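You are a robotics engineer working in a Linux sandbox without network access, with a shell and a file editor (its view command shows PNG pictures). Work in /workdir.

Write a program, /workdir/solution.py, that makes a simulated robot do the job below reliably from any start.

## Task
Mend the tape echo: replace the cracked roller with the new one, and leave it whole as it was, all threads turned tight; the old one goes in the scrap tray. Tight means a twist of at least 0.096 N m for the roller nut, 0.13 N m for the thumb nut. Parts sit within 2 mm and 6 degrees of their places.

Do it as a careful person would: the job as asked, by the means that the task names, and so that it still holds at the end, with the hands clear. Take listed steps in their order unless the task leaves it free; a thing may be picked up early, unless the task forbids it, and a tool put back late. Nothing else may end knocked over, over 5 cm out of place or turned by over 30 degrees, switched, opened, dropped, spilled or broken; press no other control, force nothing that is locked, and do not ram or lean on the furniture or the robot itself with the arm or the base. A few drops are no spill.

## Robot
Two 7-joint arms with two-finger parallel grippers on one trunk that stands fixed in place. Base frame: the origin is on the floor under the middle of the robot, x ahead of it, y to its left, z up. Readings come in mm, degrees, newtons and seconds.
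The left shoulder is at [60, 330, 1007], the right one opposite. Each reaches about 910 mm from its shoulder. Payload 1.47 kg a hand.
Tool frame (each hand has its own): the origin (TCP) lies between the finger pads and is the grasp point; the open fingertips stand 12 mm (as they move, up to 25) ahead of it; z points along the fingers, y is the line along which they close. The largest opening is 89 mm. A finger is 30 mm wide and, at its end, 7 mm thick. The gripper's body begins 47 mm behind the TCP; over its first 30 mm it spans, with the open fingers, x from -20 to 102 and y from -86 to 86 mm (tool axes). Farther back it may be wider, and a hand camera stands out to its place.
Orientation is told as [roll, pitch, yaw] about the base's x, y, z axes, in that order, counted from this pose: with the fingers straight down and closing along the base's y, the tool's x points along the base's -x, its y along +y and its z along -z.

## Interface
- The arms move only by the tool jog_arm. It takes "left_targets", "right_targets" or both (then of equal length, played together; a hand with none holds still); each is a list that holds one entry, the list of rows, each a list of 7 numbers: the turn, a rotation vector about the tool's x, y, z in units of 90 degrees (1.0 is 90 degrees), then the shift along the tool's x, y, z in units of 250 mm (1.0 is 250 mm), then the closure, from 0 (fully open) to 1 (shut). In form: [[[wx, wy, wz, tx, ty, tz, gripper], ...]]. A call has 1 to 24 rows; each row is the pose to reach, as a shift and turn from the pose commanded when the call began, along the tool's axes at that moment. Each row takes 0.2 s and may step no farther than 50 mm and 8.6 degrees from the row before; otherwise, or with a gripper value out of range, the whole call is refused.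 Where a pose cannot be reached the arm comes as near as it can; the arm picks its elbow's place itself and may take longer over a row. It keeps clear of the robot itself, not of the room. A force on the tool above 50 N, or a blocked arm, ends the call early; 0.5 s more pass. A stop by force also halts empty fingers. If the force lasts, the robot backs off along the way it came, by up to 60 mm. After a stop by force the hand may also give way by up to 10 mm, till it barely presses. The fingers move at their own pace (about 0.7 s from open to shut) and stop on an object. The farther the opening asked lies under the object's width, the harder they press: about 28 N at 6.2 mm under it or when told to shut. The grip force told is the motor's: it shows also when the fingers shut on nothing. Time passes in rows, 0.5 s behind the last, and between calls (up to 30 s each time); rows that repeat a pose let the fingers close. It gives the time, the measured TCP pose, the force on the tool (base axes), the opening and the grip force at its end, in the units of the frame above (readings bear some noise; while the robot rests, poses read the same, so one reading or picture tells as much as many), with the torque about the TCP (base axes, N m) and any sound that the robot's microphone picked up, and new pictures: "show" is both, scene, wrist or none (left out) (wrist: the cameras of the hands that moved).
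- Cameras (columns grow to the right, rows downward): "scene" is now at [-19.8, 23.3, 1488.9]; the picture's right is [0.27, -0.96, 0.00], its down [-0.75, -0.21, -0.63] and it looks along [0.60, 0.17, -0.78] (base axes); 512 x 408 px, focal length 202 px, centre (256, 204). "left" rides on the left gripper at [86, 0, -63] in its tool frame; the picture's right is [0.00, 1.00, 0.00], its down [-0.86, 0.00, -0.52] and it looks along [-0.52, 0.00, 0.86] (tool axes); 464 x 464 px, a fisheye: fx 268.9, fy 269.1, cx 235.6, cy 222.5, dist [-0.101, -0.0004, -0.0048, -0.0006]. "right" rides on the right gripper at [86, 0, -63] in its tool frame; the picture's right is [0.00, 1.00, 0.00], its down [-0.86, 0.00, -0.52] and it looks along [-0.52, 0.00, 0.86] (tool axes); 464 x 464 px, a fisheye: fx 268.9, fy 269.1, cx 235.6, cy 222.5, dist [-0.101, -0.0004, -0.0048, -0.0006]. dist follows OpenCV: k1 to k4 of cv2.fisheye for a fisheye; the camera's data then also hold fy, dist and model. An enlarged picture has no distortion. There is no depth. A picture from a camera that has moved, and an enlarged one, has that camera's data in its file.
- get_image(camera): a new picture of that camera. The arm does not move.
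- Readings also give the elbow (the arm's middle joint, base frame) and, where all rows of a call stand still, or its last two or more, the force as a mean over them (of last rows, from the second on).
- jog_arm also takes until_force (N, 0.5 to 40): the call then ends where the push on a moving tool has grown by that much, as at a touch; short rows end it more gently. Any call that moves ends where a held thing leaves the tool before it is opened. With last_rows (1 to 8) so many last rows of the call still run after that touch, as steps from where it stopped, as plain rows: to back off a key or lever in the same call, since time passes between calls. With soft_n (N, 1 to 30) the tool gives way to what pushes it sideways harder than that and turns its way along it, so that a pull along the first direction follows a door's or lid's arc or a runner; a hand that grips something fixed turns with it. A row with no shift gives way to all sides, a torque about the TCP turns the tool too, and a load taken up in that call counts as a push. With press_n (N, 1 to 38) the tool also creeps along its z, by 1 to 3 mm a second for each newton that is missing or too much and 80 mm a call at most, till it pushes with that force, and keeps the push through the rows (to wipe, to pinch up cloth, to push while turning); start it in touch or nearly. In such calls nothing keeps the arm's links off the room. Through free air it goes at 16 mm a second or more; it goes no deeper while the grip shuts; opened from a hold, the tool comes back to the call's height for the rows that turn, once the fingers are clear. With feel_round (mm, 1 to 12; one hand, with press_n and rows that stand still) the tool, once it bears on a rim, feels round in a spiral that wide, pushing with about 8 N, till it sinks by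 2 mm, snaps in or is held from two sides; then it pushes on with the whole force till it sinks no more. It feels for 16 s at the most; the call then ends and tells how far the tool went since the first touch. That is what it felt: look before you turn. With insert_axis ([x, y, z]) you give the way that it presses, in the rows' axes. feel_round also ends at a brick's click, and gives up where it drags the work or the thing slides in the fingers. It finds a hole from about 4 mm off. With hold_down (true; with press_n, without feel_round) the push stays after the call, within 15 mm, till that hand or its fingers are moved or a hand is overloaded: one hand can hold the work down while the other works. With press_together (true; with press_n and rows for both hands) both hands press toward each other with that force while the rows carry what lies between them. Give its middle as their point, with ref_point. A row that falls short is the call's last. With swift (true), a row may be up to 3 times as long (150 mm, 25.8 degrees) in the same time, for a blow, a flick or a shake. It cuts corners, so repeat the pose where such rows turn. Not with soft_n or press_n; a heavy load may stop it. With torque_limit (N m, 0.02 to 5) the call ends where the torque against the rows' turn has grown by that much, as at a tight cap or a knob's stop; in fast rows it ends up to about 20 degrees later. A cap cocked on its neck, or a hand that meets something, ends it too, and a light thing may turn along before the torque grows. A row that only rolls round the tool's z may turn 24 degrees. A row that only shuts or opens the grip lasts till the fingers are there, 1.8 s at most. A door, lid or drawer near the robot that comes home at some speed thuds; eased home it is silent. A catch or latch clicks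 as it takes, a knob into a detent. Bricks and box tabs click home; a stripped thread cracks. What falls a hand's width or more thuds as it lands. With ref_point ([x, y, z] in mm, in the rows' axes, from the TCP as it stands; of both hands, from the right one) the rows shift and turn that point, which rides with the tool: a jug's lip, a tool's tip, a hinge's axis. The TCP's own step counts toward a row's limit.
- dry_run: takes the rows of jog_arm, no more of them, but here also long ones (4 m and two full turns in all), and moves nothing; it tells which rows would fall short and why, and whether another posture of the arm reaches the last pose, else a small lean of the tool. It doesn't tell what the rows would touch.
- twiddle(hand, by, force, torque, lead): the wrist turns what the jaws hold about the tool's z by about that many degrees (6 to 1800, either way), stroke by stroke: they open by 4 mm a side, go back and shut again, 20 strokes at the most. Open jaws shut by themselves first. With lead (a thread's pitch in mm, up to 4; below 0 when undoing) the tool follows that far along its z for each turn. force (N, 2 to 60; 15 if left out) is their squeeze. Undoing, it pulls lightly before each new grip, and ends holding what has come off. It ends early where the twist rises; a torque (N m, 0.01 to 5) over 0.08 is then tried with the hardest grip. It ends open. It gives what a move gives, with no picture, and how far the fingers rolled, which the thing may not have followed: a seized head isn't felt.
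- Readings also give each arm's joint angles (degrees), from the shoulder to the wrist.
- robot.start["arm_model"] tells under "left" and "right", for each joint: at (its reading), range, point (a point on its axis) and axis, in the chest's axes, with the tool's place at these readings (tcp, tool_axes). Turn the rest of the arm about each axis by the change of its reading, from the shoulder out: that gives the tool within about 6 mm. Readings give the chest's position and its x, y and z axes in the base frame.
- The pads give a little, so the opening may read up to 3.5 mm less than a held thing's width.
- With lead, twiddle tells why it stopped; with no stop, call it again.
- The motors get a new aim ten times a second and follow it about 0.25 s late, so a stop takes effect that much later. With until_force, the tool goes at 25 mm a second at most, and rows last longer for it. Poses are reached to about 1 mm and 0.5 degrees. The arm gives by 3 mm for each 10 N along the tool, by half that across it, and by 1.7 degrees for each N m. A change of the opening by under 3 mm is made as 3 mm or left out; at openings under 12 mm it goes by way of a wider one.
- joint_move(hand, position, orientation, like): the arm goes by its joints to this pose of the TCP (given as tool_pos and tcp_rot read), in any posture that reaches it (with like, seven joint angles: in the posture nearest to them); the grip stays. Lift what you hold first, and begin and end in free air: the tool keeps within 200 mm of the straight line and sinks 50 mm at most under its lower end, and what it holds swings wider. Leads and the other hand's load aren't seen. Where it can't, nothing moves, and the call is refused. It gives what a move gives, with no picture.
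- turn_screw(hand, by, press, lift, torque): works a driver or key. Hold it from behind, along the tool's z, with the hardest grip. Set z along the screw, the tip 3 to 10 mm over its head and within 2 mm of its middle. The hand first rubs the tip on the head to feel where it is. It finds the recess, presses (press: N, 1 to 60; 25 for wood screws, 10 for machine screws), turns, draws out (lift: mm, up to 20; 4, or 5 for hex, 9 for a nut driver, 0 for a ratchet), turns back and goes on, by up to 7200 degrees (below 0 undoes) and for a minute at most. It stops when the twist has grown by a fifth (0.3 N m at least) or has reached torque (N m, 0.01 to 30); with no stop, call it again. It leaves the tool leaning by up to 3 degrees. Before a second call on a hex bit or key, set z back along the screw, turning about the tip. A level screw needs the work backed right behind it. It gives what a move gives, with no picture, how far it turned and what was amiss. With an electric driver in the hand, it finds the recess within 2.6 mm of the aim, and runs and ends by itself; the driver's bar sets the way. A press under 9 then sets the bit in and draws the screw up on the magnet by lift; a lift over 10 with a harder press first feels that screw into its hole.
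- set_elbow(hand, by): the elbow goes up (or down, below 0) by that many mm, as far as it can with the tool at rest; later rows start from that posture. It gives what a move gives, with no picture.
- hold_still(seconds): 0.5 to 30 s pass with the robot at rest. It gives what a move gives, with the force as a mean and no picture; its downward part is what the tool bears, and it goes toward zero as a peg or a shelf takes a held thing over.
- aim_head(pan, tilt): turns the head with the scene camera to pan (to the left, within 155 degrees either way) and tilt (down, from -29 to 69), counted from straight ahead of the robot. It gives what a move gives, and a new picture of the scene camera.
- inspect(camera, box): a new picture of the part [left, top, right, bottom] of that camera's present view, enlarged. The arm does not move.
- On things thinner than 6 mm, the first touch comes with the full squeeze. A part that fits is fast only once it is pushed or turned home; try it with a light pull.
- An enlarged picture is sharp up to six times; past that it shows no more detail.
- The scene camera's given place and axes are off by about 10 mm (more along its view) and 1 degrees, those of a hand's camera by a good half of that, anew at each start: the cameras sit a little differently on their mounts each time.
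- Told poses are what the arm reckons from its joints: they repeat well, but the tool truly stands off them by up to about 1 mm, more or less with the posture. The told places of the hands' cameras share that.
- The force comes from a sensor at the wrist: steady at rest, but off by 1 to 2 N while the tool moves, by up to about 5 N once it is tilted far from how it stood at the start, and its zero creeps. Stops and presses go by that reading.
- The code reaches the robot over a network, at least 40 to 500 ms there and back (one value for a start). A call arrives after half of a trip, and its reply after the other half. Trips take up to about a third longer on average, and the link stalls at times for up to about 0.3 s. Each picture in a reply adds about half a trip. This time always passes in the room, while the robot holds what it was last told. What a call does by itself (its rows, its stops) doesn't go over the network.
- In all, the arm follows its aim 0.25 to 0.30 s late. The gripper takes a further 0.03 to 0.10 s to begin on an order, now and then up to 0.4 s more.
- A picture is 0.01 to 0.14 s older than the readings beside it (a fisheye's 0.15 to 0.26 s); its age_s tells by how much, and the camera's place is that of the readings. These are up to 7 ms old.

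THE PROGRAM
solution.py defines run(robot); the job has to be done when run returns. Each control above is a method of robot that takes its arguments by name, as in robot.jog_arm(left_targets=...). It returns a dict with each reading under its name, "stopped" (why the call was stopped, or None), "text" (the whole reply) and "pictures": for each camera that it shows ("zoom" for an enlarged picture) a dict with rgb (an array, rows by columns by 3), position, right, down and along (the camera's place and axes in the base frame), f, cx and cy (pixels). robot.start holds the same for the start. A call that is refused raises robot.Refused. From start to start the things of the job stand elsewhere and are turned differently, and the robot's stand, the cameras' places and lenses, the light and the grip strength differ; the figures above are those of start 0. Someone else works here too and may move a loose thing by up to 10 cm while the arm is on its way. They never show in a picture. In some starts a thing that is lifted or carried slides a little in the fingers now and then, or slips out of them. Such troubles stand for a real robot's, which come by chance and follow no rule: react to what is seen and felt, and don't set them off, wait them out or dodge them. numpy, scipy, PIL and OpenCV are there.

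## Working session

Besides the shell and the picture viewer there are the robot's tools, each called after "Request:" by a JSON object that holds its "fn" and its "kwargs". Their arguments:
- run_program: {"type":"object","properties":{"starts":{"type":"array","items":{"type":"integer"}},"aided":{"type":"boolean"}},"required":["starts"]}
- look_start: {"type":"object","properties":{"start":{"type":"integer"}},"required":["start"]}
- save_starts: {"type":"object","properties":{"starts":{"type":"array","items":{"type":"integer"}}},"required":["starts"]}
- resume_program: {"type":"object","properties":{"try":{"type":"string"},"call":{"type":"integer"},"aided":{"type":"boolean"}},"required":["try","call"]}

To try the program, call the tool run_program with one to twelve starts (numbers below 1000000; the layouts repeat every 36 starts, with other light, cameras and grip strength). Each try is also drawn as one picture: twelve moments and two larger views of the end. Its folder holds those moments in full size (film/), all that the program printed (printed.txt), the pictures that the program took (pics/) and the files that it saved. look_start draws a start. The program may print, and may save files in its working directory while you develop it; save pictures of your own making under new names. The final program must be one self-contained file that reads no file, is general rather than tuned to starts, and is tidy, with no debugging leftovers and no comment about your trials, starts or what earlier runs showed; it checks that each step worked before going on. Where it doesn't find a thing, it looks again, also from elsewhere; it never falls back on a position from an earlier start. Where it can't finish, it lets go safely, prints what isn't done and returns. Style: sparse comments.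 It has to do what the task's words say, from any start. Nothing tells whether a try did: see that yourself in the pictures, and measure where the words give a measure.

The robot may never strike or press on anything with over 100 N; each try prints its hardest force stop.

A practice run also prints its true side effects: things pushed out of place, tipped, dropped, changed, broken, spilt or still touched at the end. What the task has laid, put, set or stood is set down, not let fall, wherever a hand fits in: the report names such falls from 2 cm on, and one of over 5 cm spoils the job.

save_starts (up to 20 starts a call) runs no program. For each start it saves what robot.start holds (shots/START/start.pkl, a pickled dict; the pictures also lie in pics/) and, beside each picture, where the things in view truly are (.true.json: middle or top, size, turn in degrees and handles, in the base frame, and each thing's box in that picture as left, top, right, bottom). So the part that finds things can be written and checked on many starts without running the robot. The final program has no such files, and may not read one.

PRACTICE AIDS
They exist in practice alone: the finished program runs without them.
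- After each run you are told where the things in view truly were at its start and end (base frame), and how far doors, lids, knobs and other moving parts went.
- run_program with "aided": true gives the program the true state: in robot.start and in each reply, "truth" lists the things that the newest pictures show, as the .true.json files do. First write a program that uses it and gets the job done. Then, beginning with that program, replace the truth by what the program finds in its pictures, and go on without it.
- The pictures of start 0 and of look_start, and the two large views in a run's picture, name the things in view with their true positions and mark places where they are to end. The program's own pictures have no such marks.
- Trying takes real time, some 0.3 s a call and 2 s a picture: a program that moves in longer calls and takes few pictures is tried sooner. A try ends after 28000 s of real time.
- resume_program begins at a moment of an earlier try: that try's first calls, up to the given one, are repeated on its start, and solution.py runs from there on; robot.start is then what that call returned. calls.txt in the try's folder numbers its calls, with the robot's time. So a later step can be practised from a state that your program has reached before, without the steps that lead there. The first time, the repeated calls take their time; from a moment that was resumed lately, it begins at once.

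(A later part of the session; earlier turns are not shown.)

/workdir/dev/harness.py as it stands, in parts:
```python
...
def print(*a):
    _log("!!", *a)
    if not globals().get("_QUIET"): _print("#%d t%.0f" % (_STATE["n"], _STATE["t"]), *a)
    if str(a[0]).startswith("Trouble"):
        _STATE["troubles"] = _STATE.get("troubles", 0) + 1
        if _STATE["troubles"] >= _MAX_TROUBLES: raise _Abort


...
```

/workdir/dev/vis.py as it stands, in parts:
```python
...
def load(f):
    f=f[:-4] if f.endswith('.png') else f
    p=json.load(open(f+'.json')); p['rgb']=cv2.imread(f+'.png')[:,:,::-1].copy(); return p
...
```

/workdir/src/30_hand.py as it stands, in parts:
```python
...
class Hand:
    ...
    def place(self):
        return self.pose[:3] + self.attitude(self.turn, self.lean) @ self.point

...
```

Request:
{"fn": "run_program", "kwargs": {"starts": [72,73,74,75,76,78,80,82,85,87], "aided": true}}

```text
start 72: the program ran to its end; ended at 4382 s after 2135 calls; force stops 1, the hardest at 51 N; side effects: echo roller worn was dropped, not set down; pressed on workshop wall back with the arm or base; picture: runs/019_start72/film.png
truly, at the start (base frame, mm): new roller middle [567.0, -128.0, 747.0], turned 37.0 degrees; head cover middle [640.0, 80.0, 831.0], turned -90.0 degrees; thumb nut middle [640.0, 155.0, 845.0], turned -90.0 degrees; thumb nut middle [640.0, 5.0, 845.0], turned -90.0 degrees; echo scrap top [655.0, 360.0, 744.0], turned -90.0 degrees; scrap tray middle [655.0, 360.0, 752.0], turned -90.0 degrees
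truly, at the end (base frame, mm): new roller middle [640.0, -77.0, 754.0], turned 0.0 degrees; head cover middle [489.0, 57.0, 747.0], turned -97.0 degrees; roller nut middle [564.0, 7.0, 745.0], turned 57.0 degrees; thumb nut middle [563.0, 133.0, 746.0], turned -112.0 degrees; thumb nut middle [668.0, 504.0, 746.0], turned 18.0 degrees; cracked roller middle [607.0, 272.0, 747.0], turned 154.0 degrees; echo scrap top [654.0, 363.0, 744.0], turned -90.0 degrees; scrap tray middle [654.0, 363.0, 752.0], turned -90.0 degrees; tape echo middle [679.0, 80.0, 793.0], turned -90.0 degrees
calls 2135 sim 4381.4 real 4762

start 73: the program ran to its end; ended at 7096 s after 3850 calls; force stops 0; side effects: none; picture: runs/019_start73/film.png
truly, at the start (base frame, mm): new roller middle [634.0, -318.0, 747.0], turned -104.0 degrees; head cover middle [640.0, -70.0, 831.0], turned -90.0 degrees; thumb nut middle [640.0, 5.0, 845.0], turned -90.0 degrees; thumb nut middle [640.0, -145.0, 845.0], turned -90.0 degrees; echo scrap top [655.0, 210.0, 744.0], turned -90.0 degrees; scrap tray middle [655.0, 210.0, 752.0], turned -90.0 degrees
truly, at the end (base frame, mm): new roller middle [629.0, -246.0, 747.0], turned 142.0 degrees; spacer collar middle [597.0, -252.0, 744.0], turned -124.0 degrees; head cover middle [606.0, -112.0, 803.0], turned -90.0 degrees; roller nut middle [593.0, -91.0, 804.0], turned 108.0 degrees; thumb nut middle [618.0, 153.0, 751.0], turned -36.0 degrees; thumb nut middle [592.0, -113.0, 805.0], turned 118.0 degrees; cracked roller middle [609.0, -86.0, 813.0], turned 73.0 degrees; echo scrap top [656.0, 223.0, 744.0], turned -96.0 degrees; scrap tray middle [656.0, 223.0, 752.0], turned -96.0 degrees; tape echo middle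 [680.0, -70.0, 793.0], turned -90.0 degrees
calls 3850 sim 7096.3 real 7183

start 74: the program ran to its end; ended at 7340 s after 3314 calls; force stops 0; side effects: echo roller worn was dropped, not set down; picture: runs/019_start74/film.png
truly, at the start (base frame, mm): new roller middle [614.0, -218.0, 747.0], turned -166.0 degrees; head cover middle [640.0, -20.0, 831.0], turned -90.0 degrees; thumb nut middle [640.0, 55.0, 845.0], turned -90.0 degrees; thumb nut middle [640.0, -95.0, 845.0], turned -90.0 degrees; echo scrap top [655.0, 260.0, 744.0], turned -90.0 degrees; scrap tray middle [655.0, 260.0, 752.0], turned -90.0 degrees; tape echo middle [679.0, -20.0, 793.0], turned -90.0 degrees
truly, at the end (base frame, mm): new roller middle [660.0, -303.0, 747.0], turned 167.0 degrees; spacer collar middle [739.0, -192.0, 744.0], turned 10.0 degrees; head cover middle [532.0, 18.0, 747.0], turned -88.0 degrees; roller nut middle [636.0, -200.0, 745.0], turned -124.0 degrees; thumb nut middle [521.0, -48.0, 749.0], turned -28.0 degrees; thumb nut middle [727.0, -180.0, 751.0], turned -158.0 degrees; cracked roller middle [626.0, -281.0, 747.0], turned 116.0 degrees; echo scrap top [655.0, 260.0, 744.0], turned -90.0 degrees; scrap tray middle [655.0, 260.0, 752.0], turned -90.0 degrees; tape echo middle [680.0, -20.0, 793.0], turned -90.0 degrees
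BUG     return self._answer()
           ~~~~~~~~~~~~^^
Refused: row 1 steps farther than a row can; nothing moved

calls 3313 sim 7339.4 real 7082

start 75: the program ran to its end; ended at 3401 s after 1779 calls; force stops 0; side effects: none; picture: runs/019_start75/film.png
truly, at the start (base frame, mm): new roller middle [640.0, -259.0, 747.0], turned -54.0 degrees; head cover middle [640.0, -70.0, 831.0], turned -90.0 degrees; thumb nut middle [640.0, 5.0, 845.0], turned -90.0 degrees; thumb nut middle [640.0, -145.0, 845.0], turned -90.0 degrees; echo scrap top [655.0, 210.0, 744.0], turned -90.0 degrees
truly, at the end (base frame, mm): new roller middle [671.0, -309.0, 747.0], turned -131.0 degrees; spacer collar middle [553.0, -455.0, 748.0], turned 25.0 degrees; head cover middle [536.0, -31.0, 768.0], turned -89.0 degrees; roller nut middle [562.0, -60.0, 745.0], turned -71.0 degrees; thumb nut middle [613.0, 120.0, 746.0], turned 101.0 degrees; thumb nut middle [555.0, -310.0, 746.0], turned -56.0 degrees; cracked roller middle [666.0, -405.0, 747.0], turned 116.0 degrees; echo scrap top [654.0, 216.0, 744.0], turned -95.0 degrees; scrap tray middle [654.0, 216.0, 752.0], turned -95.0 degrees; tape echo middle [679.0, -70.0, 793.0], turned -90.0 degrees
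calls 1779 sim 3400.6 real 4018

start 76: the program ran to its end; ended at 4398 s after 2308 calls; force stops 2, the hardest at 50 N; side effects: echo roller on the floor; echo roller worn was dropped, not set down; picture: runs/019_start76/film.png
truly, at the start (base frame, mm): new roller middle [648.0, -199.0, 747.0], turned -9.0 degrees; head cover middle [640.0, 30.0, 831.0], turned -90.0 degrees; thumb nut middle [640.0, 105.0, 845.0], turned -90.0 degrees; thumb nut middle [640.0, -45.0, 845.0], turned -90.0 degrees; echo scrap top [655.0, 310.0, 744.0], turned -90.0 degrees; scrap tray middle [655.0, 310.0, 752.0], turned -90.0 degrees
truly, at the end (base frame, mm): head cover middle [616.0, 245.0, 790.0], turned -99.0 degrees; roller nut middle [605.0, -173.0, 745.0], turned 51.0 degrees; thumb nut middle [545.0, 240.0, 746.0], turned 161.0 degrees; thumb nut middle [678.0, -166.0, 746.0], turned 139.0 degrees; cracked roller middle [635.0, -144.0, 747.0], turned -14.0 degrees; echo scrap top [671.0, 307.0, 744.0], turned -91.0 degrees; scrap tray middle [671.0, 307.0, 752.0], turned -91.0 degrees; tape echo middle [679.0, 30.0, 793.0], turned -90.0 degrees
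calls 2308 sim 4398.2 real 4867

start 78: the program ran to its end; ended at 6790 s after 3800 calls; force stops 0; side effects: echo roller on the floor; echo collar on the floor; echo roller worn was dropped, not set down; picture: runs/019_start78/film.png
truly, at the start (base frame, mm): new roller middle [800.0, -291.0, 747.0], turned -176.0 degrees; head cover middle [640.0, -20.0, 831.0], turned -90.0 degrees; thumb nut middle [640.0, 55.0, 845.0], turned -90.0 degrees; thumb nut middle [640.0, -95.0, 845.0], turned -90.0 degrees; echo scrap top [655.0, 260.0, 744.0], turned -90.0 degrees; tape echo middle [679.0, -20.0, 793.0], turned -90.0 degrees
truly, at the end (base frame, mm): spacer collar middle [384.0, 556.0, 8.0], turned -122.0 degrees; head cover middle [575.0, -420.0, 747.0], turned -90.0 degrees; roller nut middle [556.0, -250.0, 745.0], turned 143.0 degrees; thumb nut middle [544.0, 185.0, 746.0], turned 124.0 degrees; thumb nut middle [670.0, -189.0, 746.0], turned 46.0 degrees; cracked roller middle [639.0, -178.0, 754.0], turned 180.0 degrees; echo scrap top [655.0, 260.0, 744.0], turned -90.0 degrees; scrap tray middle [655.0, 260.0, 752.0], turned -90.0 degrees; tape echo middle [679.0, -20.0, 793.0], turned -90.0 degrees
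BUG     return self._answer()
           ~~~~~~~~~~~~^^
Refused: row 1 steps farther than a row can; nothing moved

BUG     return self._answer()
           ~~~~~~~~~~~~^^
Refused: row 1 steps farther than a row can; nothing moved

calls 3798 sim 6789.8 real 6763

start 80: the program ran to its end; ended at 3099 s after 1555 calls; force stops 1, the hardest at 94 N; side effects: echo roller worn was dropped, not set down; picture: runs/019_start80/film.png
truly, at the start (base frame, mm): new roller middle [571.0, -97.0, 747.0], turned -32.0 degrees; head cover middle [690.0, 80.0, 831.0], turned -90.0 degrees; thumb nut middle [690.0, 155.0, 845.0], turned -90.0 degrees; thumb nut middle [690.0, 5.0, 845.0], turned -90.0 degrees; echo scrap top [705.0, 360.0, 744.0], turned -90.0 degrees; scrap tray middle [705.0, 360.0, 752.0], turned -90.0 degrees
truly, at the end (base frame, mm): 
calls 1555 sim 3099.2 real 3695

start 82: the program ran to its end; ended at 6283 s after 3479 calls; force stops 0; side effects: echo collar on the floor; picture: runs/019_start82/film.png
truly, at the start (base frame, mm): new roller middle [650.0, -259.0, 747.0], turned -112.0 degrees; head cover middle [690.0, -70.0, 831.0], turned -90.0 degrees; thumb nut middle [690.0, 5.0, 845.0], turned -90.0 degrees; thumb nut middle [690.0, -145.0, 845.0], turned -90.0 degrees; echo scrap top [705.0, 210.0, 744.0], turned -90.0 degrees; scrap tray middle [705.0, 210.0, 752.0], turned -90.0 degrees
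truly, at the end (base frame, mm): new roller middle [650.0, -259.0, 747.0], turned -112.0 degrees; head cover middle [659.0, -273.0, 782.0], turned -90.0 degrees; roller nut middle [719.0, -435.0, 745.0], turned 177.0 degrees; thumb nut middle [639.0, 95.0, 751.0], turned -123.0 degrees; thumb nut middle [776.0, -297.0, 746.0], turned 116.0 degrees; cracked roller middle [670.0, -240.0, 811.0], turned 83.0 degrees; echo scrap top [704.0, 216.0, 744.0], turned -95.0 degrees; scrap tray middle [704.0, 216.0, 752.0], turned -95.0 degrees; tape echo middle [730.0, -70.0, 793.0], turned -90.0 degrees
calls 3479 sim 6283.0 real 6382

start 85: the program ran to its end; ended at 4744 s after 2464 calls; force stops 0; side effects: echo collar on the floor; echo cover on the floor; picture: runs/019_start85/film.png
truly, at the start (base frame, mm): new roller middle [641.0, -235.0, 747.0], turned 68.0 degrees; head cover middle [690.0, 30.0, 831.0], turned -90.0 degrees; thumb nut middle [690.0, 105.0, 845.0], turned -90.0 degrees; thumb nut middle [690.0, -45.0, 845.0], turned -90.0 degrees; echo scrap top [705.0, 310.0, 744.0], turned -90.0 degrees
truly, at the end (base frame, mm): new roller middle [724.0, -142.0, 754.0], turned -24.0 degrees; spacer collar middle [334.0, -311.0, 4.0], turned 4.0 degrees; head cover middle [436.0, 141.0, 7.0], turned 89.0 degrees; roller nut middle [627.0, -157.0, 745.0], turned -120.0 degrees; thumb nut middle [687.0, 57.0, 807.0], turned 84.0 degrees; thumb nut middle [593.0, 234.0, 746.0], turned -175.0 degrees; cracked roller middle [713.0, -193.0, 747.0], turned -78.0 degrees; echo scrap top [706.0, 315.0, 744.0], turned -92.0 degrees; scrap tray middle [706.0, 315.0, 752.0], turned -92.0 degrees; tape echo middle [730.0, 30.0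, 793.0], turned -90.0 degrees
calls 2464 sim 4744.3 real 5372

start 87: the program ran to its end; ended at 3161 s after 1658 calls; force stops 0; side effects: none; picture: runs/019_start87/film.png
truly, at the start (base frame, mm): new roller middle [780.0, -181.0, 747.0], turned -141.0 degrees; head cover middle [640.0, 80.0, 831.0], turned -90.0 degrees; thumb nut middle [640.0, 155.0, 845.0], turned -90.0 degrees; thumb nut middle [640.0, 5.0, 845.0], turned -90.0 degrees; echo scrap top [655.0, 360.0, 744.0], turned -90.0 degrees; tape echo middle [679.0, 80.0, 793.0], turned -90.0 degrees
truly, at the end (base frame, mm): 
calls 1658 sim 3160.8 real 3759
```

```bash
cd /workdir; cat > dev/dr.py <<'E'
import re,sys,glob
for f in sorted(glob.glob(f'/workdir/runs/{sys.argv[1]}*/log.txt')):
    n=0; out=[]; cur=None
    for l in open(f):
        m=re.match(r'(\d+) ',l)
        if m: n=int(m[1])
        if l.startswith('DROP'): cur=[f'{n} '+l[5:].split('[')[0].strip()[-9:]]; out.append(cur)
        elif cur is None: continue
        elif l.startswith('RECOV'): cur.append('OK'+l.split()[-2])
        elif l.startswith('GAVE'): cur.append('FAIL')
        elif l.startswith('!!'):
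            w=re.sub(r'the (left |right )?(thumb nut|head cover|roller nut|spacer collar|cracked roller|new roller)','X',l[12:].strip())
            w={'X is nowhere to be seen.':'nowhere','X is not where it was laid.':'notlaid','X has been found in another place.':'other','the fingers have met something at X.':'met','the fingers have missed X.':'missed','the fingers have no room beside X.':'noroom','X is no longer where it was.':'nolonger','X has not come to stand.':'nostand'}.get(w,w[:60])
            cur.append(w)
        elif '== verify' in l and '] None' not in l[:40]: cur.append(f'V{n}')
    print(f.split('/')[-2],' | '.join(' '.join(c) for c in out))
E
python3 dev/dr.py 019; grep -n "stopped in\|force on the tool" runs/019_start{72,76,80}/log.txt | grep -v "touch" | cut -c1-260 | head
```

```text
019_start72 269 ead cover OK12 noroom noroom noroom noroom noroom noroom noroom noroom FAIL | 332 er collar OK5 | 356 er collar OK6 | 380 oller nut OK5 nolonger other | 419 oller nut OK9 | 446 thumb nut OK9 noroom noroom noroom noroom noroom noroom noroom noroom FAIL | 506 thumb nut V523 OK32 | 557 thumb nut V579 OK37 | 613 ed roller OK35 | 667 ed roller OK5 | 692 ew roller V894 OK218 | 929 ew roller the right hand did not get where it should (stopped in row 1 the right hand did not get where it should (stopped in row 1 the right hand did not get where it should (stopped in row 3 the right hand did not get where it should (stopped in row 3 the right hand did not get where it should (stopped in row 3 the right hand did not get where it should (stopped in row 2 the right hand did not get where it should (stopped in row 3 the right hand did not get where it should (stopped in row 2 FAIL r is replaced and the echo is closed.
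019_start73 268 ead cover OK5 noroom noroom V304 missed other | 336 ead cover nowhere FAIL | 731 er collar OK5 | 753 er collar OK6 | 777 oller nut other V816 met V843 met V869 met V895 met V921 met V961 met V1002 met FAIL | 1028 thumb nut OK5 | 1053 thumb nut other nolonger nolonger other other nolonger other nolonger FAIL | 1742 thumb nut met met met met met met met met FAIL other | 1910 ed roller other other V2646 missed other V3141 missed V3428 missed V3714 missed V3788 the right hand did not get where it should (out of reach). FAIL | 3812 ew roller OK5 noroom noroom noroom noroom noroom noroom noroom noroom FAIL r is replaced and the echo is closed.
019_start74 272 ead cover V296 OK40 | 331 ead cover the right hand did not get where it should (out of reach). the left hand did not get where it should (out of reach). the right hand did not get where it should (out of reach). OK291 | 640 er collar V657 OK32 | 693 er collar OK6 | 717 oller nut OK5 noroom noroom noroom noroom noroom noroom noroom noroom FAIL | 775 thumb nut OK9 met other met other met other met other FAIL | 870 thumb nut the right hand did not get where it should (out of reach). the right hand did not get where it should (out of reach). the right hand did not get where it should (out of reach). the right hand did not get where it should (out of reach). the right hand did not get where it should (out of reach). the right hand did not get where it should (out of reach). the right hand did not get where it should (out of reach). the right hand did not get where it should (out of reach). FAIL | 1989 ed roller V2012 OK39 | 2047 ed roller OK37 | 2103 ew roller the right hand did not get where it should (out of reach). the right hand did not get where it should (out of reach). the right hand did not get where it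 should (out of reach). the right hand did not get where it should (out of reach). the right hand did not get where it should (out of reach). the right hand did not get where it should (out of reach). r is replaced and the echo is closed.
019_start75 268 ead cover OK6 other V306 other | 342 ead cover OK5 | 365 er collar V449 met V475 met V501 met V526 met V563 met V621 met V658 met V716 met FAIL | 742 oller nut OK9 other other nolonger other other nolonger other other FAIL | 835 thumb nut OK35 | 889 thumb nut OK5 | 913 thumb nut OK35 | 967 thumb nut OK35 | 1021 ed roller V1057 notlaid OK60 met other met other met other met other FAIL V1171 notlaid V1220 notlaid V1269 notlaid V1383 notlaid V1465 notlaid V1533 notlaid V1647 notlaid V1761 notlaid FAIL r is replaced and the echo is closed.
019_start76 270 ead cover V289 OK35 | 322 ead cover OK6 | 348 er collar V400 OK68 FAIL | 452 oller nut OK37 | 508 oller nut OK5 met other met other met other met other FAIL | 599 thumb nut V617 met V656 met V694 met V733 met V771 met V796 met V820 met V857 the right hand did not get where it should (stopped in row 3 FAIL | 882 ed roller OK5 noroom noroom noroom noroom noroom noroom noroom noroom FAIL | 940 ew roller the right hand did not get where it should (out of reach). the right hand did not get where it should (out of reach). the right hand did not get where it should (out of reach). the right hand did not get where it should (out of reach). the right hand did not get where it should (out of reach). the right hand did not get where it should (out of reach). the right hand did not get where it should (out of reach). the right hand did not get where it should (out of reach). FAIL r is replaced and the echo is closed.
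019_start78 265 ead cover OK5 other other V317 other | 350 ead cover V369 OK35 | 404 er collar V451 OK63 | 486 er collar the right hand did not get where it should (out of reach). the right hand did not get where it should (out of reach). the right hand did not get where it should (out of reach). the right hand did not get where it should (out of reach). the right hand did not get where it should (out of reach). the right hand did not get where it should (out of reach). the right hand did not get where it should (out of reach). the right hand did not get where it should (out of reach). FAIL | 1470 oller nut OK34 | 1524 oller nut V1541 OK33 | 1577 thumb nut OK5 | 1601 thumb nut OK35 | 1656 thumb nut V1674 OK33 | 1708 thumb nut OK5 | 1732 ed roller the left hand did not get where it should (out of reach). the left hand did not get where it should (out of reach). | 2833 ew roller OK36 | 2888 ew roller the left hand did not get where it should (out of reach). r is replaced and the echo is closed.
019_start80 276 ead cover V296 OK36 FAIL | 348 er collar V665 OK332 | 701 er collar V881 OK195 | 916 oller nut OK43 | 977 oller nut OK44 | 1039 thumb nut V1058 the left hand did not get where it should (stopped in row 3  V1081 the left hand did not get where it should (out of reach). FAIL | 1105 thumb nut OK140 | 1263 thumb nut OK5 | 1287 ed roller nolonger nolonger X has slipped out of the fingers. nolonger OK91 | 1397 ed roller OK5 | 1421 ew roller OK5 | 1445 ew roller V1529 nostand OK108 r is replaced and the echo is closed.
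019_start82 277 ead cover V297 OK36 | 330 ead cover OK5 | 353 er collar OK35 | 407 er collar the right hand did not get where it should (out of reach). the right hand did not get where it should (out of reach). the right hand did not get where it should (out of reach). the right hand did not get where it should (out of reach). the right hand did not get where it should (out of reach). the right hand did not get where it should (out of reach). the right hand did not get where it should (out of reach). the right hand did not get where it should (out of reach). FAIL | 978 oller nut V1001 OK41 | 1038 oller nut OK34 | 1093 thumb nut OK5 | 1116 thumb nut V1150 the left hand did not get where it should (out of reach). FAIL | 1174 thumb nut OK35 | 1228 thumb nut OK5 | 1251 ed roller OK171 | 1440 ed roller the left hand did not get where it should (out of reach). the left hand did not get where it should (out of reach). the left hand did not get where it should (out of reach). the left hand did not get where it should (out of reach). the left hand did not get where it should (out of reach). the left hand did not get where it should (out of reach). the left hand did not get where it should (out of reach). the left hand did not get where it should (out of reach). FAIL the left hand did not get where it should (out of reach). the left hand did not get where it should (out of reach). the left hand did not get where it should (out of reach). the left hand did not get where it should (out of reach). the left hand did not get where it should (out of reach). the left hand did not get where it should (out of reach). the left hand did not get where it should (out of reach). the left hand did not get where it should (out of reach). FAIL r is replaced and the echo is closed.
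019_start85 272 ead cover OK30 | 321 ead cover the right hand did not get where it should (out of reach). the right hand did not get where it should (out of reach). the right hand did not get where it should (out of reach). the right hand did not get where it should (out of reach). the right hand did not get where it should (out of reach). the right hand did not get where it should (out of reach). the right hand did not get where it should (out of reach). the right hand did not get where it should (out of reach). FAIL met other met other | 607 er collar the right hand did not get where it should (out of reach). the right hand did not get where it should (out of reach). the right hand did not get where it should (out of reach). the right hand did not get where it should (out of reach). the right hand did not get where it should (out of reach). the right hand did not get where it should (out of reach). the right hand did not get where it should (out of reach). the right hand did not get where it should (out of reach). FAIL | 1433 oller nut OK35 | 1488 oller nut OK5 nolonger other | 1526 thumb nut OK5 | 1550 thumb nut the left hand did not get where it should (out of reach). V1711 met V1737 met V1777 met V1803 met V1829 met V2105 met V2144 met FAIL | 2172 thumb nut notlaid OK42 other other | 2255 thumb nut OK35 | 2309 ed roller V2333 OK43 | 2371 ed roller V2390 OK34 | 2425 ew roller V2455 met FAIL r is replaced and the echo is closed.
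019_start87 478 ead cover V497 OK35 | 530 ead cover V549 OK35 | 585 er collar V617 OK47 | 651 er collar OK39 | 709 oller nut V728 X has slipped out of the fingers. V755 OK61 | 789 oller nut OK5 | 812 thumb nut OK68 | 899 thumb nut V918 met OK31 | 950 thumb nut OK31 | 1000 thumb nut OK40 | 1059 ed roller V1314 met V1545 X has slipped out of the fingers. noroom noroom noroom noroom noroom noroom FAIL | 1603 ew roller X has slipped out of the fingers. OK39 FAIL r is replaced and the echo is closed.
runs/019_start72/log.txt:2531:      > stopped in row 11 (right hand): the force on the tool passed its limit at 51 N (the readings are from after the stop); the commanded pose is now the measured one
runs/019_start72/log.txt:2532:!! Trouble: the right hand did not get where it should (stopped in row 11 (right hand): the force on the tool passed its limit at 51 N (the readings are from after the stop); the commanded pose is now the measured one).
runs/019_start72/log.txt:2664:      > stopped in row 15 (right hand): the arm was blocked; the commanded pose is now the measured one
runs/019_start72/log.txt:2665:!! Trouble: the right hand did not get where it should (stopped in row 15 (right hand): the arm was blocked; the commanded pose is now the measured one).
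runs/019_start72/log.txt:2672:      > stopped in row 3 (right hand): the arm was blocked (forearm on something outside); the commanded pose is now the measured one
runs/019_start72/log.txt:2673:!! Trouble: the right hand did not get where it should (stopped in row 3 (right hand): the arm was blocked (forearm on something outside); the commanded pose is now the measured one).
runs/019_start72/log.txt:2680:      > stopped in row 3 (right hand): the arm was blocked (forearm on something outside); the commanded pose is now the measured one
runs/019_start72/log.txt:2681:!! Trouble: the right hand did not get where it should (stopped in row 3 (right hand): the arm was blocked (forearm on something outside); the commanded pose is now the measured one).
runs/019_start72/log.txt:2700:      > stopped in row 3 (right hand): the arm was blocked (forearm on something outside); the commanded pose is now the measured one
runs/019_start72/log.txt:2701:!! Trouble: the right hand did not get where it should (stopped in row 3 (right hand): the arm was blocked (forearm on something outside); the commanded pose is now the measured one).
```

```bash
cd /workdir && cat dev/lg.py; python3 dev/lg.py 019_start80 1056 1066 200; echo; python3 dev/lg.py 019_start80 1079 1088 200;  echo; python3 dev/lg.py 019_start76 855 864 200
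```

```text
import sys,re
# lg.py run from to [width]
run,a,b=sys.argv[1],int(sys.argv[2]),int(sys.argv[3]); w=int(sys.argv[4]) if len(sys.argv)>4 else 200
n=0
for l in open(f'/workdir/runs/{run}/log.txt'):
    m=re.match(r'(\d+) ',l)
    if m: n=int(m.group(1))
    if a<=n<=b and not re.search(r'inspect|settle hold_still',l):
        l=re.sub(r'np\.float64\(([-\d.]+?\.\d{1,2})\d*\)',r'\1',l); l=l.replace('array(','').replace('])',']').replace(', ',' ')
        l=re.sub(r' +',' ',l); l=re.sub(r'^(\d+ t\d+ )\S*?([^/ ]+/[^/ ]+) ',r'\1\2 ',l); l=re.sub(r' el [-\d.]+','',l)
        print(l.rstrip()[:w])
1056 t2330 over/go l p [694.0 293.3 906.8] [0.0 -0.1 -69.9] F [-1.3 -0.2 0.2] Mz 0.01 op 88.9 0.1 j7 104.3
 == verify ['left thumb nut'] [710.81 244.03 750.71 27.89 83.71 0. ] ('guess' [711.51 245.21 751.7 23.57 81.51 0. ] 'true' None [0.64 0.64 0.64 0.63]
 == search ['left thumb nut'] [710.81 244.03 750.71 27.89 83.71 0. ]
1059 t2334 set_right/fingers l p [694.2 292.9 907.0] [0.0 -0.1 -70.1] F [-1.2 -0.3 0.4] Mz 0.02 op 32.3 0.0 j7 104.2
1060 t2338 over/go l p [711.0 244.4 886.9] [-0.3 0.0 161.6] F [-1.4 -0.5 0.3] Mz 0.0 op 32.3 0.0 j7 -11.1
1061 t2340 close_on/go l p [710.5 243.7 820.7] [-0.1 -0.2 161.8] F [-1.2 0.1 0.9] Mz 0.0 op 32.3 0.1 j7 -10.9
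 > stopped in row 3 (left hand): the force on the tool passed its limit at 94 N (the readings are from after the stop); the commanded pose is now the measured one
!! Trouble: the left hand did not get where it should (stopped in row 3 (left hand): the force on the tool passed its limit at 94 N (the readings are from after the stop); the commanded pose is now th
1062 t2341 rise/go l p [710.7 243.6 886.1] [-0.1 -0.2 161.7] F [-1.3 -0.4 0.0] Mz 0.01 op 32.3 0.2 j7 -10.8
1063 t2343 search/fingers l p [711.1 243.4 886.9] [-0.2 -0.1 161.7] F [-1.3 -0.1 0.3] Mz 0.0 op 88.9 0.1 j7 -10.8
1064 t2347 over/go l p [730.7 258.3 960.4] [-0.1 0.0 29.7] F [-1.1 -0.6 0.2] Mz 0.02 op 88.9 0.0 j7 -138.0

1079 t2368 over/go l p [695.0 291.0 901.2] [-0.1 0.1 -69.9] F [-1.0 -0.3 0.5] Mz 0.01 op 88.9 0.0 j7 105.6
 == verify ['left thumb nut'] [711.16 244.33 750.47 24.37 85.32 0. ] ('guess' [711.88 243.99 751.7 17.69 78.8 0. ] 'true' None [0.63 0.59 0.59 0.59]
 == search ['left thumb nut'] [711.16 244.33 750.47 24.37 85.32 0. ]
1082 t2372 set_right/fingers l p [695.0 291.1 900.8] [-0.1 0.1 -70.0] F [-1.1 -0.4 0.4] Mz 0.02 op 32.8 0.0 j7 105.5
1083 t2376 over/go l p [711.6 244.2 886.8] [-0.2 0.0 164.2] F [-1.3 -0.3 0.3] Mz 0.01 op 32.8 0.0 j7 -7.7
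1084 t2377 close_on/go l p [711.9 236.4 815.3] [0.8 0.8 163.3] F [-4.5 -2.6 14.0] Mz -0.06 op 35.6 2.5 j7 -8.6
!! Trouble: the left hand did not get where it should (out of reach).
1085 t2379 rise/go l p [711.7 242.3 872.6] [-0.7 -0.7 164.2] F [-1.4 -0.3 0.2] Mz 0.02 op 33.2 0.1 j7 -7.2
GAVE UP the left hand did not get where it should (out of reach)
1086 t2380 rise/go l p [712.3 242.8 887.9] [0.0 -0.2 164.2] F [-1.4 -0.7 0.8] Mz 0.01 op 33.2 0.1 j7 -7.7
1087 t2384 rest/go l p [520.9 329.7 1008.1] [0.1 0.0 40.0] F [-1.3 -0.1 0.0] Mz 0.01 op 33.2 0.0 j7 -140.5
1088 t2385 approach/fingers r p [513.5 -324.3 1007.0] [-0.3 0.1 -40.1] F [-1.5 0.3 -0.1] Mz 0.0 op 32.8 0.1 j7 -139.2

855 t1852 over/go r p [643.0 -195.8 901.1] [-0.1 0.0 69.9] F [0.6 -1.2 -0.9] Mz 0.01 op 89.0 0.0 j7 114.3
 == verify ['right thumb nut'] [ 657.07 -147.17 752.96 41.83 79.89 0. ] ('guess' [ 659.59 -148.14 752.09 41.62 67.19 0. ] 'true' ([658.0 -149.0 751.0] 90 -118.0) [0.8 0.79 0.79 0.79]
 == search ['right thumb nut'] [ 657.07 -147.17 752.96 41.83 79.89 0. ]
858 t1856 set_right/fingers r p [643.1 -195.5 900.9] [0.0 0.0 70.1] F [0.7 -0.9 -0.9] Mz 0.02 op 32.6 0.0 j7 114.2
859 t1860 over/go r p [649.7 -170.7 893.7] [0.2 0.0 -154.8] F [0.6 -0.7 -0.8] Mz 0.04 op 32.6 0.1 j7 -10.3
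860 t1864 over/go r p [657.6 -146.8 887.2] [-0.1 -0.3 -27.5] F [0.5 -1.3 -0.8] Mz 0.02 op 32.6 0.1 j7 -127.2
861 t1866 close_on/go r p [656.6 -146.8 811.9] [-0.1 -0.2 -27.7] F [0.9 -1.7 0.0] Mz 0.01 op 32.6 0.1 j7 -125.5
 > stopped in row 3 (right hand): the force on the tool passed its limit at 50 N (the readings are from after the stop); the commanded pose is now the measured one
!! Trouble: the right hand did not get where it should (stopped in row 3 (right hand): the force on the tool passed its limit at 50 N (the readings are from after the stop); the commanded pose is now 
862 t1868 rise/go r p [657.4 -146.3 886.7] [-0.2 0.1 -27.7] F [0.8 -1.2 -1.5] Mz 0.02 op 32.6 0.1 j7 -127.0
GAVE UP the right hand did not get where it should (stopped in row 3 (right hand): the force on the tool passed its limit at 50 N (the readings are from after the stop); the commanded pose is now the 
863 t1868 rise/go r p [657.2 -146.8 898.4] [-0.2 0.0 -27.7] F [1.0 -1.1 -1.3] Mz 0.03 op 32.6 0.2 j7 -127.2
864 t1870 approach/fingers r p [657.1 -146.9 898.2] [-0.2 0.0 -27.7] F [0.9 -1.1 -1.3] Mz 0.03 op 35.8 0.0 j7 -127.2
```

```bash
cd /workdir && cat > dev/fails.py <<'E'
import re,sys,glob,pickle,numpy as np
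np.set_printoptions(precision=0,suppress=True)
for f in sorted(glob.glob(f'/workdir/runs/{sys.argv[1]}*/log.txt')):
    rs=pickle.load(open(f.replace('log.txt','replies.pkl'),'rb'))['replies']
    n=0; O=None
    for l in open(f):
        m=re.match(r'(\d+) ',l)
        if m: n=int(m[1])
        if '== map_table' in l: O=np.array(re.findall(r'[-\d.]+',l.split('array(')[1])[:3],float)
        if l.startswith('DROP'): name=l[5:].split('[')[0].strip().replace('left ','').replace('right ',''); n0=n; last=''
        if l.startswith('!!'): last=l[12:60].strip()
        if l.startswith('GAVE'):
            for r in rs[n::-1][:n-n0]:
                ts=[t for t in r.get('truth',[]) if t['name']==name] if r.get('pictures') else []
                if ts: break
            print(f.split('/')[-2][9:],n0,n,name[:9],[(*np.rint(np.array(t['centre'])-O).astype(int).tolist(),t['tilt']) for t in ts],l[8:50].strip())
E
python3 dev/fails.py 019
```

```text
72 269 313 head cove [(-151, -24, 7, 0)] the fingers have no room beside the head c
72 446 487 thumb nut [(-77, 52, 6, 180), (-122, 98, 6, 0)] the fingers have no room beside the left t
72 929 2133 new rolle [(0, -158, 14, 90)] the right hand did not get where it should
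73 336 712 head cove [(-105, 8, 7, 180)] the head cover is nowhere to be seen
73 777 1009 roller nu [(-49, -24, 69, 90)] the fingers have met something at the roll
73 1053 1723 thumb nut [(-22, 224, 11, 90), (-89, -215, 6, 0)] the left thumb nut is no longer where it w
73 1742 1881 thumb nut [(-22, 224, 11, 90), (-48, -43, 65, 0)] the fingers have met something at the righ
73 1910 3793 cracked r [(-31, -16, 73, 143)] the right hand did not get where it should
73 3812 3849 new rolle [(-11, -175, 7, 0)] the fingers have no room beside the new ro
74 717 754 roller nu [] the fingers have no room beside the roller
74 775 852 thumb nut [(-116, -27, 9, 0), (30, -275, 6, 0)] the left thumb nut has been found in anoth
74 870 1971 thumb nut [] the right hand did not get where it should
75 365 723 spacer co [(-87, -385, 8, 90)] the fingers have met something at the spac
75 742 816 roller nu [(-78, 10, 5, 0)] the roller nut has been found in another p
75 1021 1147 cracked r [(40, -278, 14, 90)] the cracked roller has been found in anoth
75 1021 1777 cracked r [(26, -335, 7, 0)] the new roller is not where it was laid
76 348 431 spacer co [(-88, 390, 4, 0)] the spacer collar has slipped out of the f
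76 508 580 roller nu [] the left thumb nut has been found in anoth
76 599 862 thumb nut [(-95, 210, 6, 0), (18, -179, 11, 90)] the right hand did not get where it should
76 882 921 cracked r [(-5, -174, 7, 0)] the fingers have no room beside the cracke
76 940 2306 new rolle [(-446, 1348, -726, 90)] the right hand did not get where it should
78 486 1452 spacer co [(-256, 576, -732, 90)] the right hand did not get where it should
80 276 327 head cove [(-85, 470, 8, 0)] the head cover has slipped out of the fing
80 1039 1085 thumb nut [] the left hand did not get where it should
82 407 958 spacer co [(-357, -437, -732, 90)] the right hand did not get where it should
82 1116 1154 thumb nut [(-51, 165, 11, 90), (35, -255, 6, 0)] the left hand did not get where it should
82 1440 2540 cracked r [(-20, -170, 71, 22)] the left hand did not get where it should
82 1440 3478 cracked r [(-20, -170, 71, 22)] the left hand did not get where it should
85 321 553 head cove [(-127, -2, 13, 177)] the right hand did not get where it should
85 607 1414 spacer co [(-356, -341, -736, 0)] the right hand did not get where it should
85 1550 2151 thumb nut [(-4, 8, 67, 90), (36, -225, 6, 0)] the fingers have met something at the left
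85 2425 2462 new rolle [(34, -172, 14, 90)] the right hand did not get where it should
87 1059 1584 cracked r [] the fingers have no room beside the cracke
87 1603 1656 new rolle [] the new roller has slipped out of the fing
```

```bash
cd /workdir && cat > /tmp/a.py <<'E'
import pickle,re,numpy as np,sys
np.set_printoptions(precision=0,suppress=True,linewidth=200)
for run,k in (('019_start72',2),('019_start74',5),('019_start78',2),('019_start82',2),('019_start85',2)):
    rs=pickle.load(open(f'runs/{run}/replies.pkl','rb'))['replies']; n=0; c=0; prev=[]
    for l in open(f'runs/{run}/log.txt'):
        m=re.match(r'(\d+) t\d+ (\S+) ([lr]) ',l)
        if m: n=int(m[1]); side={'l':'left','r':'right'}[m[3]]; prev=(prev+[(n,m[2],side)])[-3:]
        if l.startswith('!!') and 'did not get' in l and c<k:
            c+=1
            for n_,st,sd in prev[-2:]:
                r=rs[n_]; print(run[9:],n_,st[-22:],sd[0],np.array(r[sd+'_tool_pos']),np.array(r[sd+'_tcp_rot']),'J',np.array(r[sd+'_joint angles']),'el',np.array(r[sd+'_elbow']))
            print('    ',[x[:150] for x in rs[n]['text'].split('\n') if 'short' in x or 'reach' in x][:1])
E
python3 /tmp/a.py; grep -B4 -A8 "Traceback" runs/019_start74/log.txt | grep -v "^ *[~^]" | cut -c1-170 | head -14;  grep -A40 "Traceback" runs/019_start74/log.txt | grep "solution.py" | cut -c1-120
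```

```text
72 1999 search/verify/over/go r [ 515. -564.  912.] [  0.   0. 150.] J [ -8.  12. -21. 113.   5.  56.  -0.] el [ 164. -363. 1284.]
72 2002 search/verify/over/go r [ 483. -553.  912.] [ 2.  8. 86.] J [  0.   5. -25. 121.  -8.  54.  74.] el [ 134. -352. 1294.]
     []
72 2114 search/verify/over/go r [ 442. -395.  912.] [   0.    0. -156.] J [ 65. -36. -68. 137. -38.  63.  -4.] el [  40. -491. 1257.]
72 2115 search/verify/over/go r [ 438. -318.  914.] [  0.  -0. -56.] J [ 84. -53. -70. 137. -51.  75. -82.] el [  85. -558. 1197.]
     []
74 591 search/verify/over/go r [776.  46. 940.] [   8.   24. -135.] J [ 26.  67.   7.  27.  -8.  62. -13.] el [ 317. -197. 1075.]
74 592 search/verify/over/go r [789.  52. 936.] [  16.   23. -117.] J [ 27.  70.   5.  24.  -6.  58. -31.] el [ 320. -195. 1061.]
     ['right hand out of reach, approached as far as the arm can: row 3 (row 3: the arm is stretched; short by 5.0 mm and 3.0 degrees)']
74 601 search/verify/over/go l [875. 144. 907.] [-23. -23.  35.] J [  15.   67.   -8.   36.    8.   45. -140.] el [ 341.  260. 1075.]
74 604 search/verify/over/go l [890. 139. 906.] [-34. -13.  58.] J [  15.   78.  -10.   18.   11.   49. -115.] el [ 350.  264. 1020.]
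     ['left hand out of reach, approached as far as the arm can: row 4 (row 4: the arm is stretched; short by 5.0 mm and 3.0 degrees)']
74 613 search/verify/over/go r [831. -40. 958.] [ 25. -19. -34.] J [  16.   62.   13.   36.  -13.   52. -126.] el [ 328. -240. 1099.]
74 616 search/verify/over/go r [855. -34. 957.] [ 36.  -3. -66.] J [ 19.  72.   6.  20.  -6.  51. -94.] el [ 337. -228. 1047.]
     ['right hand out of reach, approached as far as the arm can: row 6 (row 6: the arm is stretched; short by 7.0 mm and 7.0 degrees)']
74 1007 search/verify/over/go r [818.   3. 904.] [ 24. -17. -34.] J [  17.   67.   21.   36.  -23.   50. -119.] el [ 331. -228. 1075.]
74 1010 search/verify/over/go r [845.  10. 903.] [ 36.   3. -71.] J [ 22.  74.   6.  25.  -7.  44. -83.] el [ 333. -214. 1036.]
     ['right hand out of reach, approached as far as the arm can: row 7 (row 7: the arm is stretched; short by 5.0 mm and 3.0 degrees)']
74 1144 search/verify/over/go r [818.   4. 905.] [ 25. -17. -34.] J [  17.   68.   21.   35.  -23.   50. -119.] el [ 332. -228. 1073.]
74 1147 search/verify/over/go r [845.  10. 903.] [ 37.   3. -70.] J [ 21.  78.  14.  19. -16.  47. -82.] el [ 333. -211. 1017.]
     ['right hand out of reach, approached as far as the arm can: row 7 (row 7: the arm is stretched; short by 5.0 mm and 3.0 degrees)']
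78 562 search/verify/over/go r [784.  76. 903.] [ 26. -15. -34.] J [  23.   68.   20.   34.  -22.   50. -114.] el [ 320. -200. 1071.]
78 565 search/verify/over/go r [809.  82. 901.] [ 36.   4. -67.] J [ 26.  77.  14.  21. -15.  46. -80.] el [ 321. -187. 1023.]
     ['right hand out of reach, approached as far as the arm can: row 7 (row 7: the arm is stretched; short by 7.0 mm and 6.0 degrees)']
78 641 search/verify/over/go r [785.  75. 905.] [ 26. -15. -33.] J [  24.   68.   16.   35.  -18.   49. -116.] el [ 319. -199. 1073.]
78 644 search/verify/over/go r [808.  80. 903.] [ 36.   2. -64.] J [ 27.  74.   6.  26.  -7.  44. -84.] el [ 320. -189. 1038.]
     ['right hand out of reach, approached as far as the arm can: row 6 (row 6: the arm is stretched; short by 4.0 mm and 3.0 degrees)']
82 772 search/verify/over/go r [ 584. -699.  908.] [ -0.   0. 150.] J [-40.  37.   8.  75.  -5.  68.  -2.] el [ 231. -466. 1209.]
82 775 search/verify/over/go r [ 542. -698.  909.] [ 0.  4. 74.] J [-30.  29.  -8.  88.   0.  62.  69.] el [ 218. -429. 1239.]
     []
82 776 /locate/search/fingers r [ 542. -698.  909.] [ 0.  4. 74.] J [-30.  29.  -8.  88.  -0.  62.  70.] el [ 218. -429. 1239.]
82 777 locate/search/over/go r [ 537. -596.  947.] [  -1.    1. -158.] J [-43.  16.  15. 100.  -2.  64. -50.] el [ 165. -409. 1274.]
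     []
85 376 search/verify/over/go r [ 872. -153.  965.] [ 24. -24. -35.] J [   9.   62.   11.   36.  -12.   50. -134.] el [ 338. -278. 1098.]
85 379 search/verify/over/go r [ 887. -148.  965.] [ 34. -14. -58.] J [  11.   67.    4.   29.   -4.   48. -112.] el [ 343. -270. 1075.]
     ['right hand out of reach, approached as far as the arm can: row 4 (row 4: the arm is stretched; short by 5.0 mm and 3.0 degrees)']
85 394 search/verify/over/go r [ 863. -151.  976.] [ 22. -22. -34.] J [  11.   60.    3.   36.   -4.   53. -136.] el [ 335. -271. 1106.]
85 397 search/verify/over/go r [ 883. -146.  974.] [ 35.  -9. -64.] J [  13.   70.    0.   21.    0.   53. -106.] el [ 346. -266. 1058.]
     ['right hand out of reach, approached as far as the arm can: row 5 (row 5: the arm is stretched; short by 5.0 mm and 3.0 degrees)']
3310 verify/look/survey/snap inspect right
   == verify ['new roller'] None ('guess', array([774.84,  10.84, 809.49,   1.47,  87.8 ,   0.  ]), 'true', ([660.0, -303.0, 747.0], 180, 167.0), [0.37, 0.36, 0.36, 0.35]
3311 t7332 search/verify/over/go r  p [748.4, -44.5, 911.9] [-6.9, 4.7, 146.2] F [-0.2, 1.7, 2.2] Mz -0.02 op 88.5 0.0 j7 55.1 el -218.0
      > right hand out of reach, approached as far as the arm can: row 11 (row 11: the arm is stretched; short by 2.0 mm and 8.0 degrees)
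Traceback (most recent call last):
  File "solution.py", line 1321, in test
    try: _drop_test(job, part, rng)
  File "solution.py", line 1314, in _drop_test
    job.persist(job.take_off, part)
  File "solution.py", line 989, in persist
    return step(*arguments)
  File "solution.py", line 1321, in test
  File "solution.py", line 1314, in _drop_test
  File "solution.py", line 989, in persist
  File "solution.py", line 1430, in wrapped
  File "solution.py", line 1180, in take_off
  File "solution.py", line 1081, in locate
  File "solution.py", line 1430, in wrapped
  File "solution.py", line 853, in search
  File "solution.py", line 1430, in wrapped
  File "solution.py", line 820, in verify
  File "solution.py", line 648, in over
  File "solution.py", line 528, in go
  File "solution.py", line 504, in jog
  File "solution.py", line 1362, in call
```

```bash
cd /workdir && python3 dev/lg.py 019_start75 1050 1092 170 | grep -v "over/go\|fingers" | head -24; echo; python3 dev/lg.py 019_start73 1053 1723 170 | grep -B1 "== search" | grep sight | head -4;  echo; python3 dev/lg.py 019_start75 440 458 170 | grep -v "over/go\|fingers" | tail -6
```

```text
1055 t2184 over/straighten r {'by': 150} p [628.7 -118.0 911.9] [0.1 0.0 70.0] F [-1.4 0.3 -0.2] Mz -0.03 op 88.9 0.1 j7 122.0
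 > right hand out of reach approached as far as the arm can: row 1
 == verify ['cracked roller'] [643.17 -70.76 811.05 53.68 -4.19 0. ] ('guess' [644.26 -75.8 809.49 90.01 1.53 0. ] 'true' ([644.0 -70.0 811.0] 128 -53.0) [0.79 0.79 0.79 
 == search ['cracked roller'] [643.17 -70.76 811.05 53.68 -4.19 0. ]
1061 t2196 close_on/go r p [643.1 -71.2 862.1] [0.1 -0.2 -94.4] F [-1.4 0.6 0.0] Mz -0.03 op 35.9 0.0 j7 -57.2
1062 t2199 close_on/go r {'until_force': 8} p [643.1 -70.6 832.0] [0.1 -0.2 -94.4] F [-1.7 0.2 -0.2] Mz -0.03 op 35.9 0.0 j7 -56.8
1064 t2206 set_right/go r p [643.6 -70.9 862.3] [0.1 -0.2 -94.4] F [-1.3 0.2 0.0] Mz -0.04 op 27.7 27.7 j7 -57.1
1065 t2207 rise/go r p [643.3 -71.0 897.2] [0.0 -0.2 -94.4] F [-0.7 0.3 -0.7] Mz -0.03 op 27.7 28.2 j7 -57.4
 == free_spot ['cracked roller'] ([ 675.08 -350.22 739.99] 40.00)
 == check [] None ([-10.13 -0.24 31.15] [ -0.96 -40.44 0. ])
1069 t2215 set_down/go r p [662.8 -349.7 801.8] [1.5 40.7 -179.3] F [-2.0 -1.3 -3.5] Mz 0.12 op 27.7 27.7 j7 -10.7
1070 t2217 set_down/go r {'until_force': 5} p [662.9 -350.4 776.4] [1.5 40.5 -179.3] F [-2.1 -1.5 -3.9] Mz 0.14 op 27.7 27.9 j7 -10.5
1071 t2219 set_down/go r {'until_force': 3} p [662.6 -350.4 770.9] [1.5 40.5 -179.3] F [-2.0 -1.3 -2.7] Mz 0.11 op 27.7 27.8 j7 -10.5
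 > stopped in row 7 (right hand): touch
1073 t2222 release/go r p [685.2 -350.8 807.2] [0.2 0.0 -179.9] F [-1.2 0.7 -0.4] Mz -0.03 op 36.3 0.1 j7 -5.3
 sight cracked roller [ 675.13 -350.82 739.99] -> None scores [0.3 0.23 0.16] swell -0.01 share 0.25 | true ([678.0 -352.0 754.0] 90 -88.0)
!! Trouble: the cracked roller is not where it was laid.
1076 t2226 rise/go r p [685.5 -351.4 897.6] [0.1 0.1 180.0] F [-0.8 0.4 -0.2] Mz -0.02 op 36.3 0.1 j7 -4.5
 sight cracked roller [ 671.73 -309.5 739.99] -> ([ 0.23 -0.11 0. ] -0.01) scores [0.93 -2.0 -2.0] swell 0.01 share 0.94 | true ([678.0 -352.0 754.0] 90 -88.0)
 == search ['cracked roller'] None
 == take_off ['cracked roller'] None
RECOVERED cracked roller 60 calls
 sight cracked roller [ 671.96 -309.62 739.99] -> ([-0.24 -0.34 0. ] -0.01) scores [0.9 0.2 0.19] swell -0.00 share 0.95 | true ([678.0 -352.0 754.0] 90 -88.0)
 sight cracked roller [ 671.72 -309.96 739.99] -> ([0.07 0.05 0. ] -0.01) scores [0.88 -2.0 -2.0] swell -0.02 share 0.95 | true ([678.0 -352.0 754.0] 90 -88.0)

 sight thumb nut [607.89 -41.62 795.99] -> ([-0.27 0.42 0. ] -0.03) scores [0.51 0.18 0.18] swell -0.05 share 0.43 | true ([618.0 153.0 751.0] 90 -36.0)
 sight thumb nut [ 601.12 -192.3 795.99] -> ([0.17 0.05 0. ] -0.03) scores [0.5 0.16 0.14] swell -0.14 share 0.55 | true ([551.0 -286.0 746.0] 0 22.0)
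 sight thumb nut [ 602.49 -189.13 795.99] -> ([ 0.1 -0.71 0. ] -0.03) scores [0.51 0.15 0.15] swell 0.00 share 0.59 | true ([551.0 -286.0 746.0] 0 22.0)
 sight thumb nut [ 602.91 -189.59 795.99] -> ([-0.2 -0.01 0. ] -0.03) scores [0.51 0.16 0.15] swell 0.00 share 0.60 | true ([551.0 -286.0 746.0] 0 22.0)

 == search ['spacer collar'] [ 722.71 -284.21 749.05 90.04 154.24 0. ]
452 t1264 close_on/go r p [721.4 -284.1 800.0] [-0.1 1.0 149.8] F [-1.1 0.5 -0.8] Mz -0.01 op 25.7 0.0 j7 32.4
453 t1266 close_on/go r {'until_force': 8} p [723.1 -283.6 778.8] [-0.1 1.0 149.8] F [-1.7 0.7 0.7] Mz -0.01 op 25.7 0.1 j7 32.5
 > stopped in row 8 (right hand): touch
454 t1268 close_on/go r p [721.6 -283.7 799.6] [-0.2 1.1 149.8] F [-1.3 0.4 0.4] Mz 0.0 op 25.7 0.1 j7 32.5
455 t1269 rise/go r p [721.2 -284.2 886.6] [-0.1 0.0 149.8] F [-1.2 0.3 -0.4] Mz -0.01 op 25.7 0.1 j7 32.3
```

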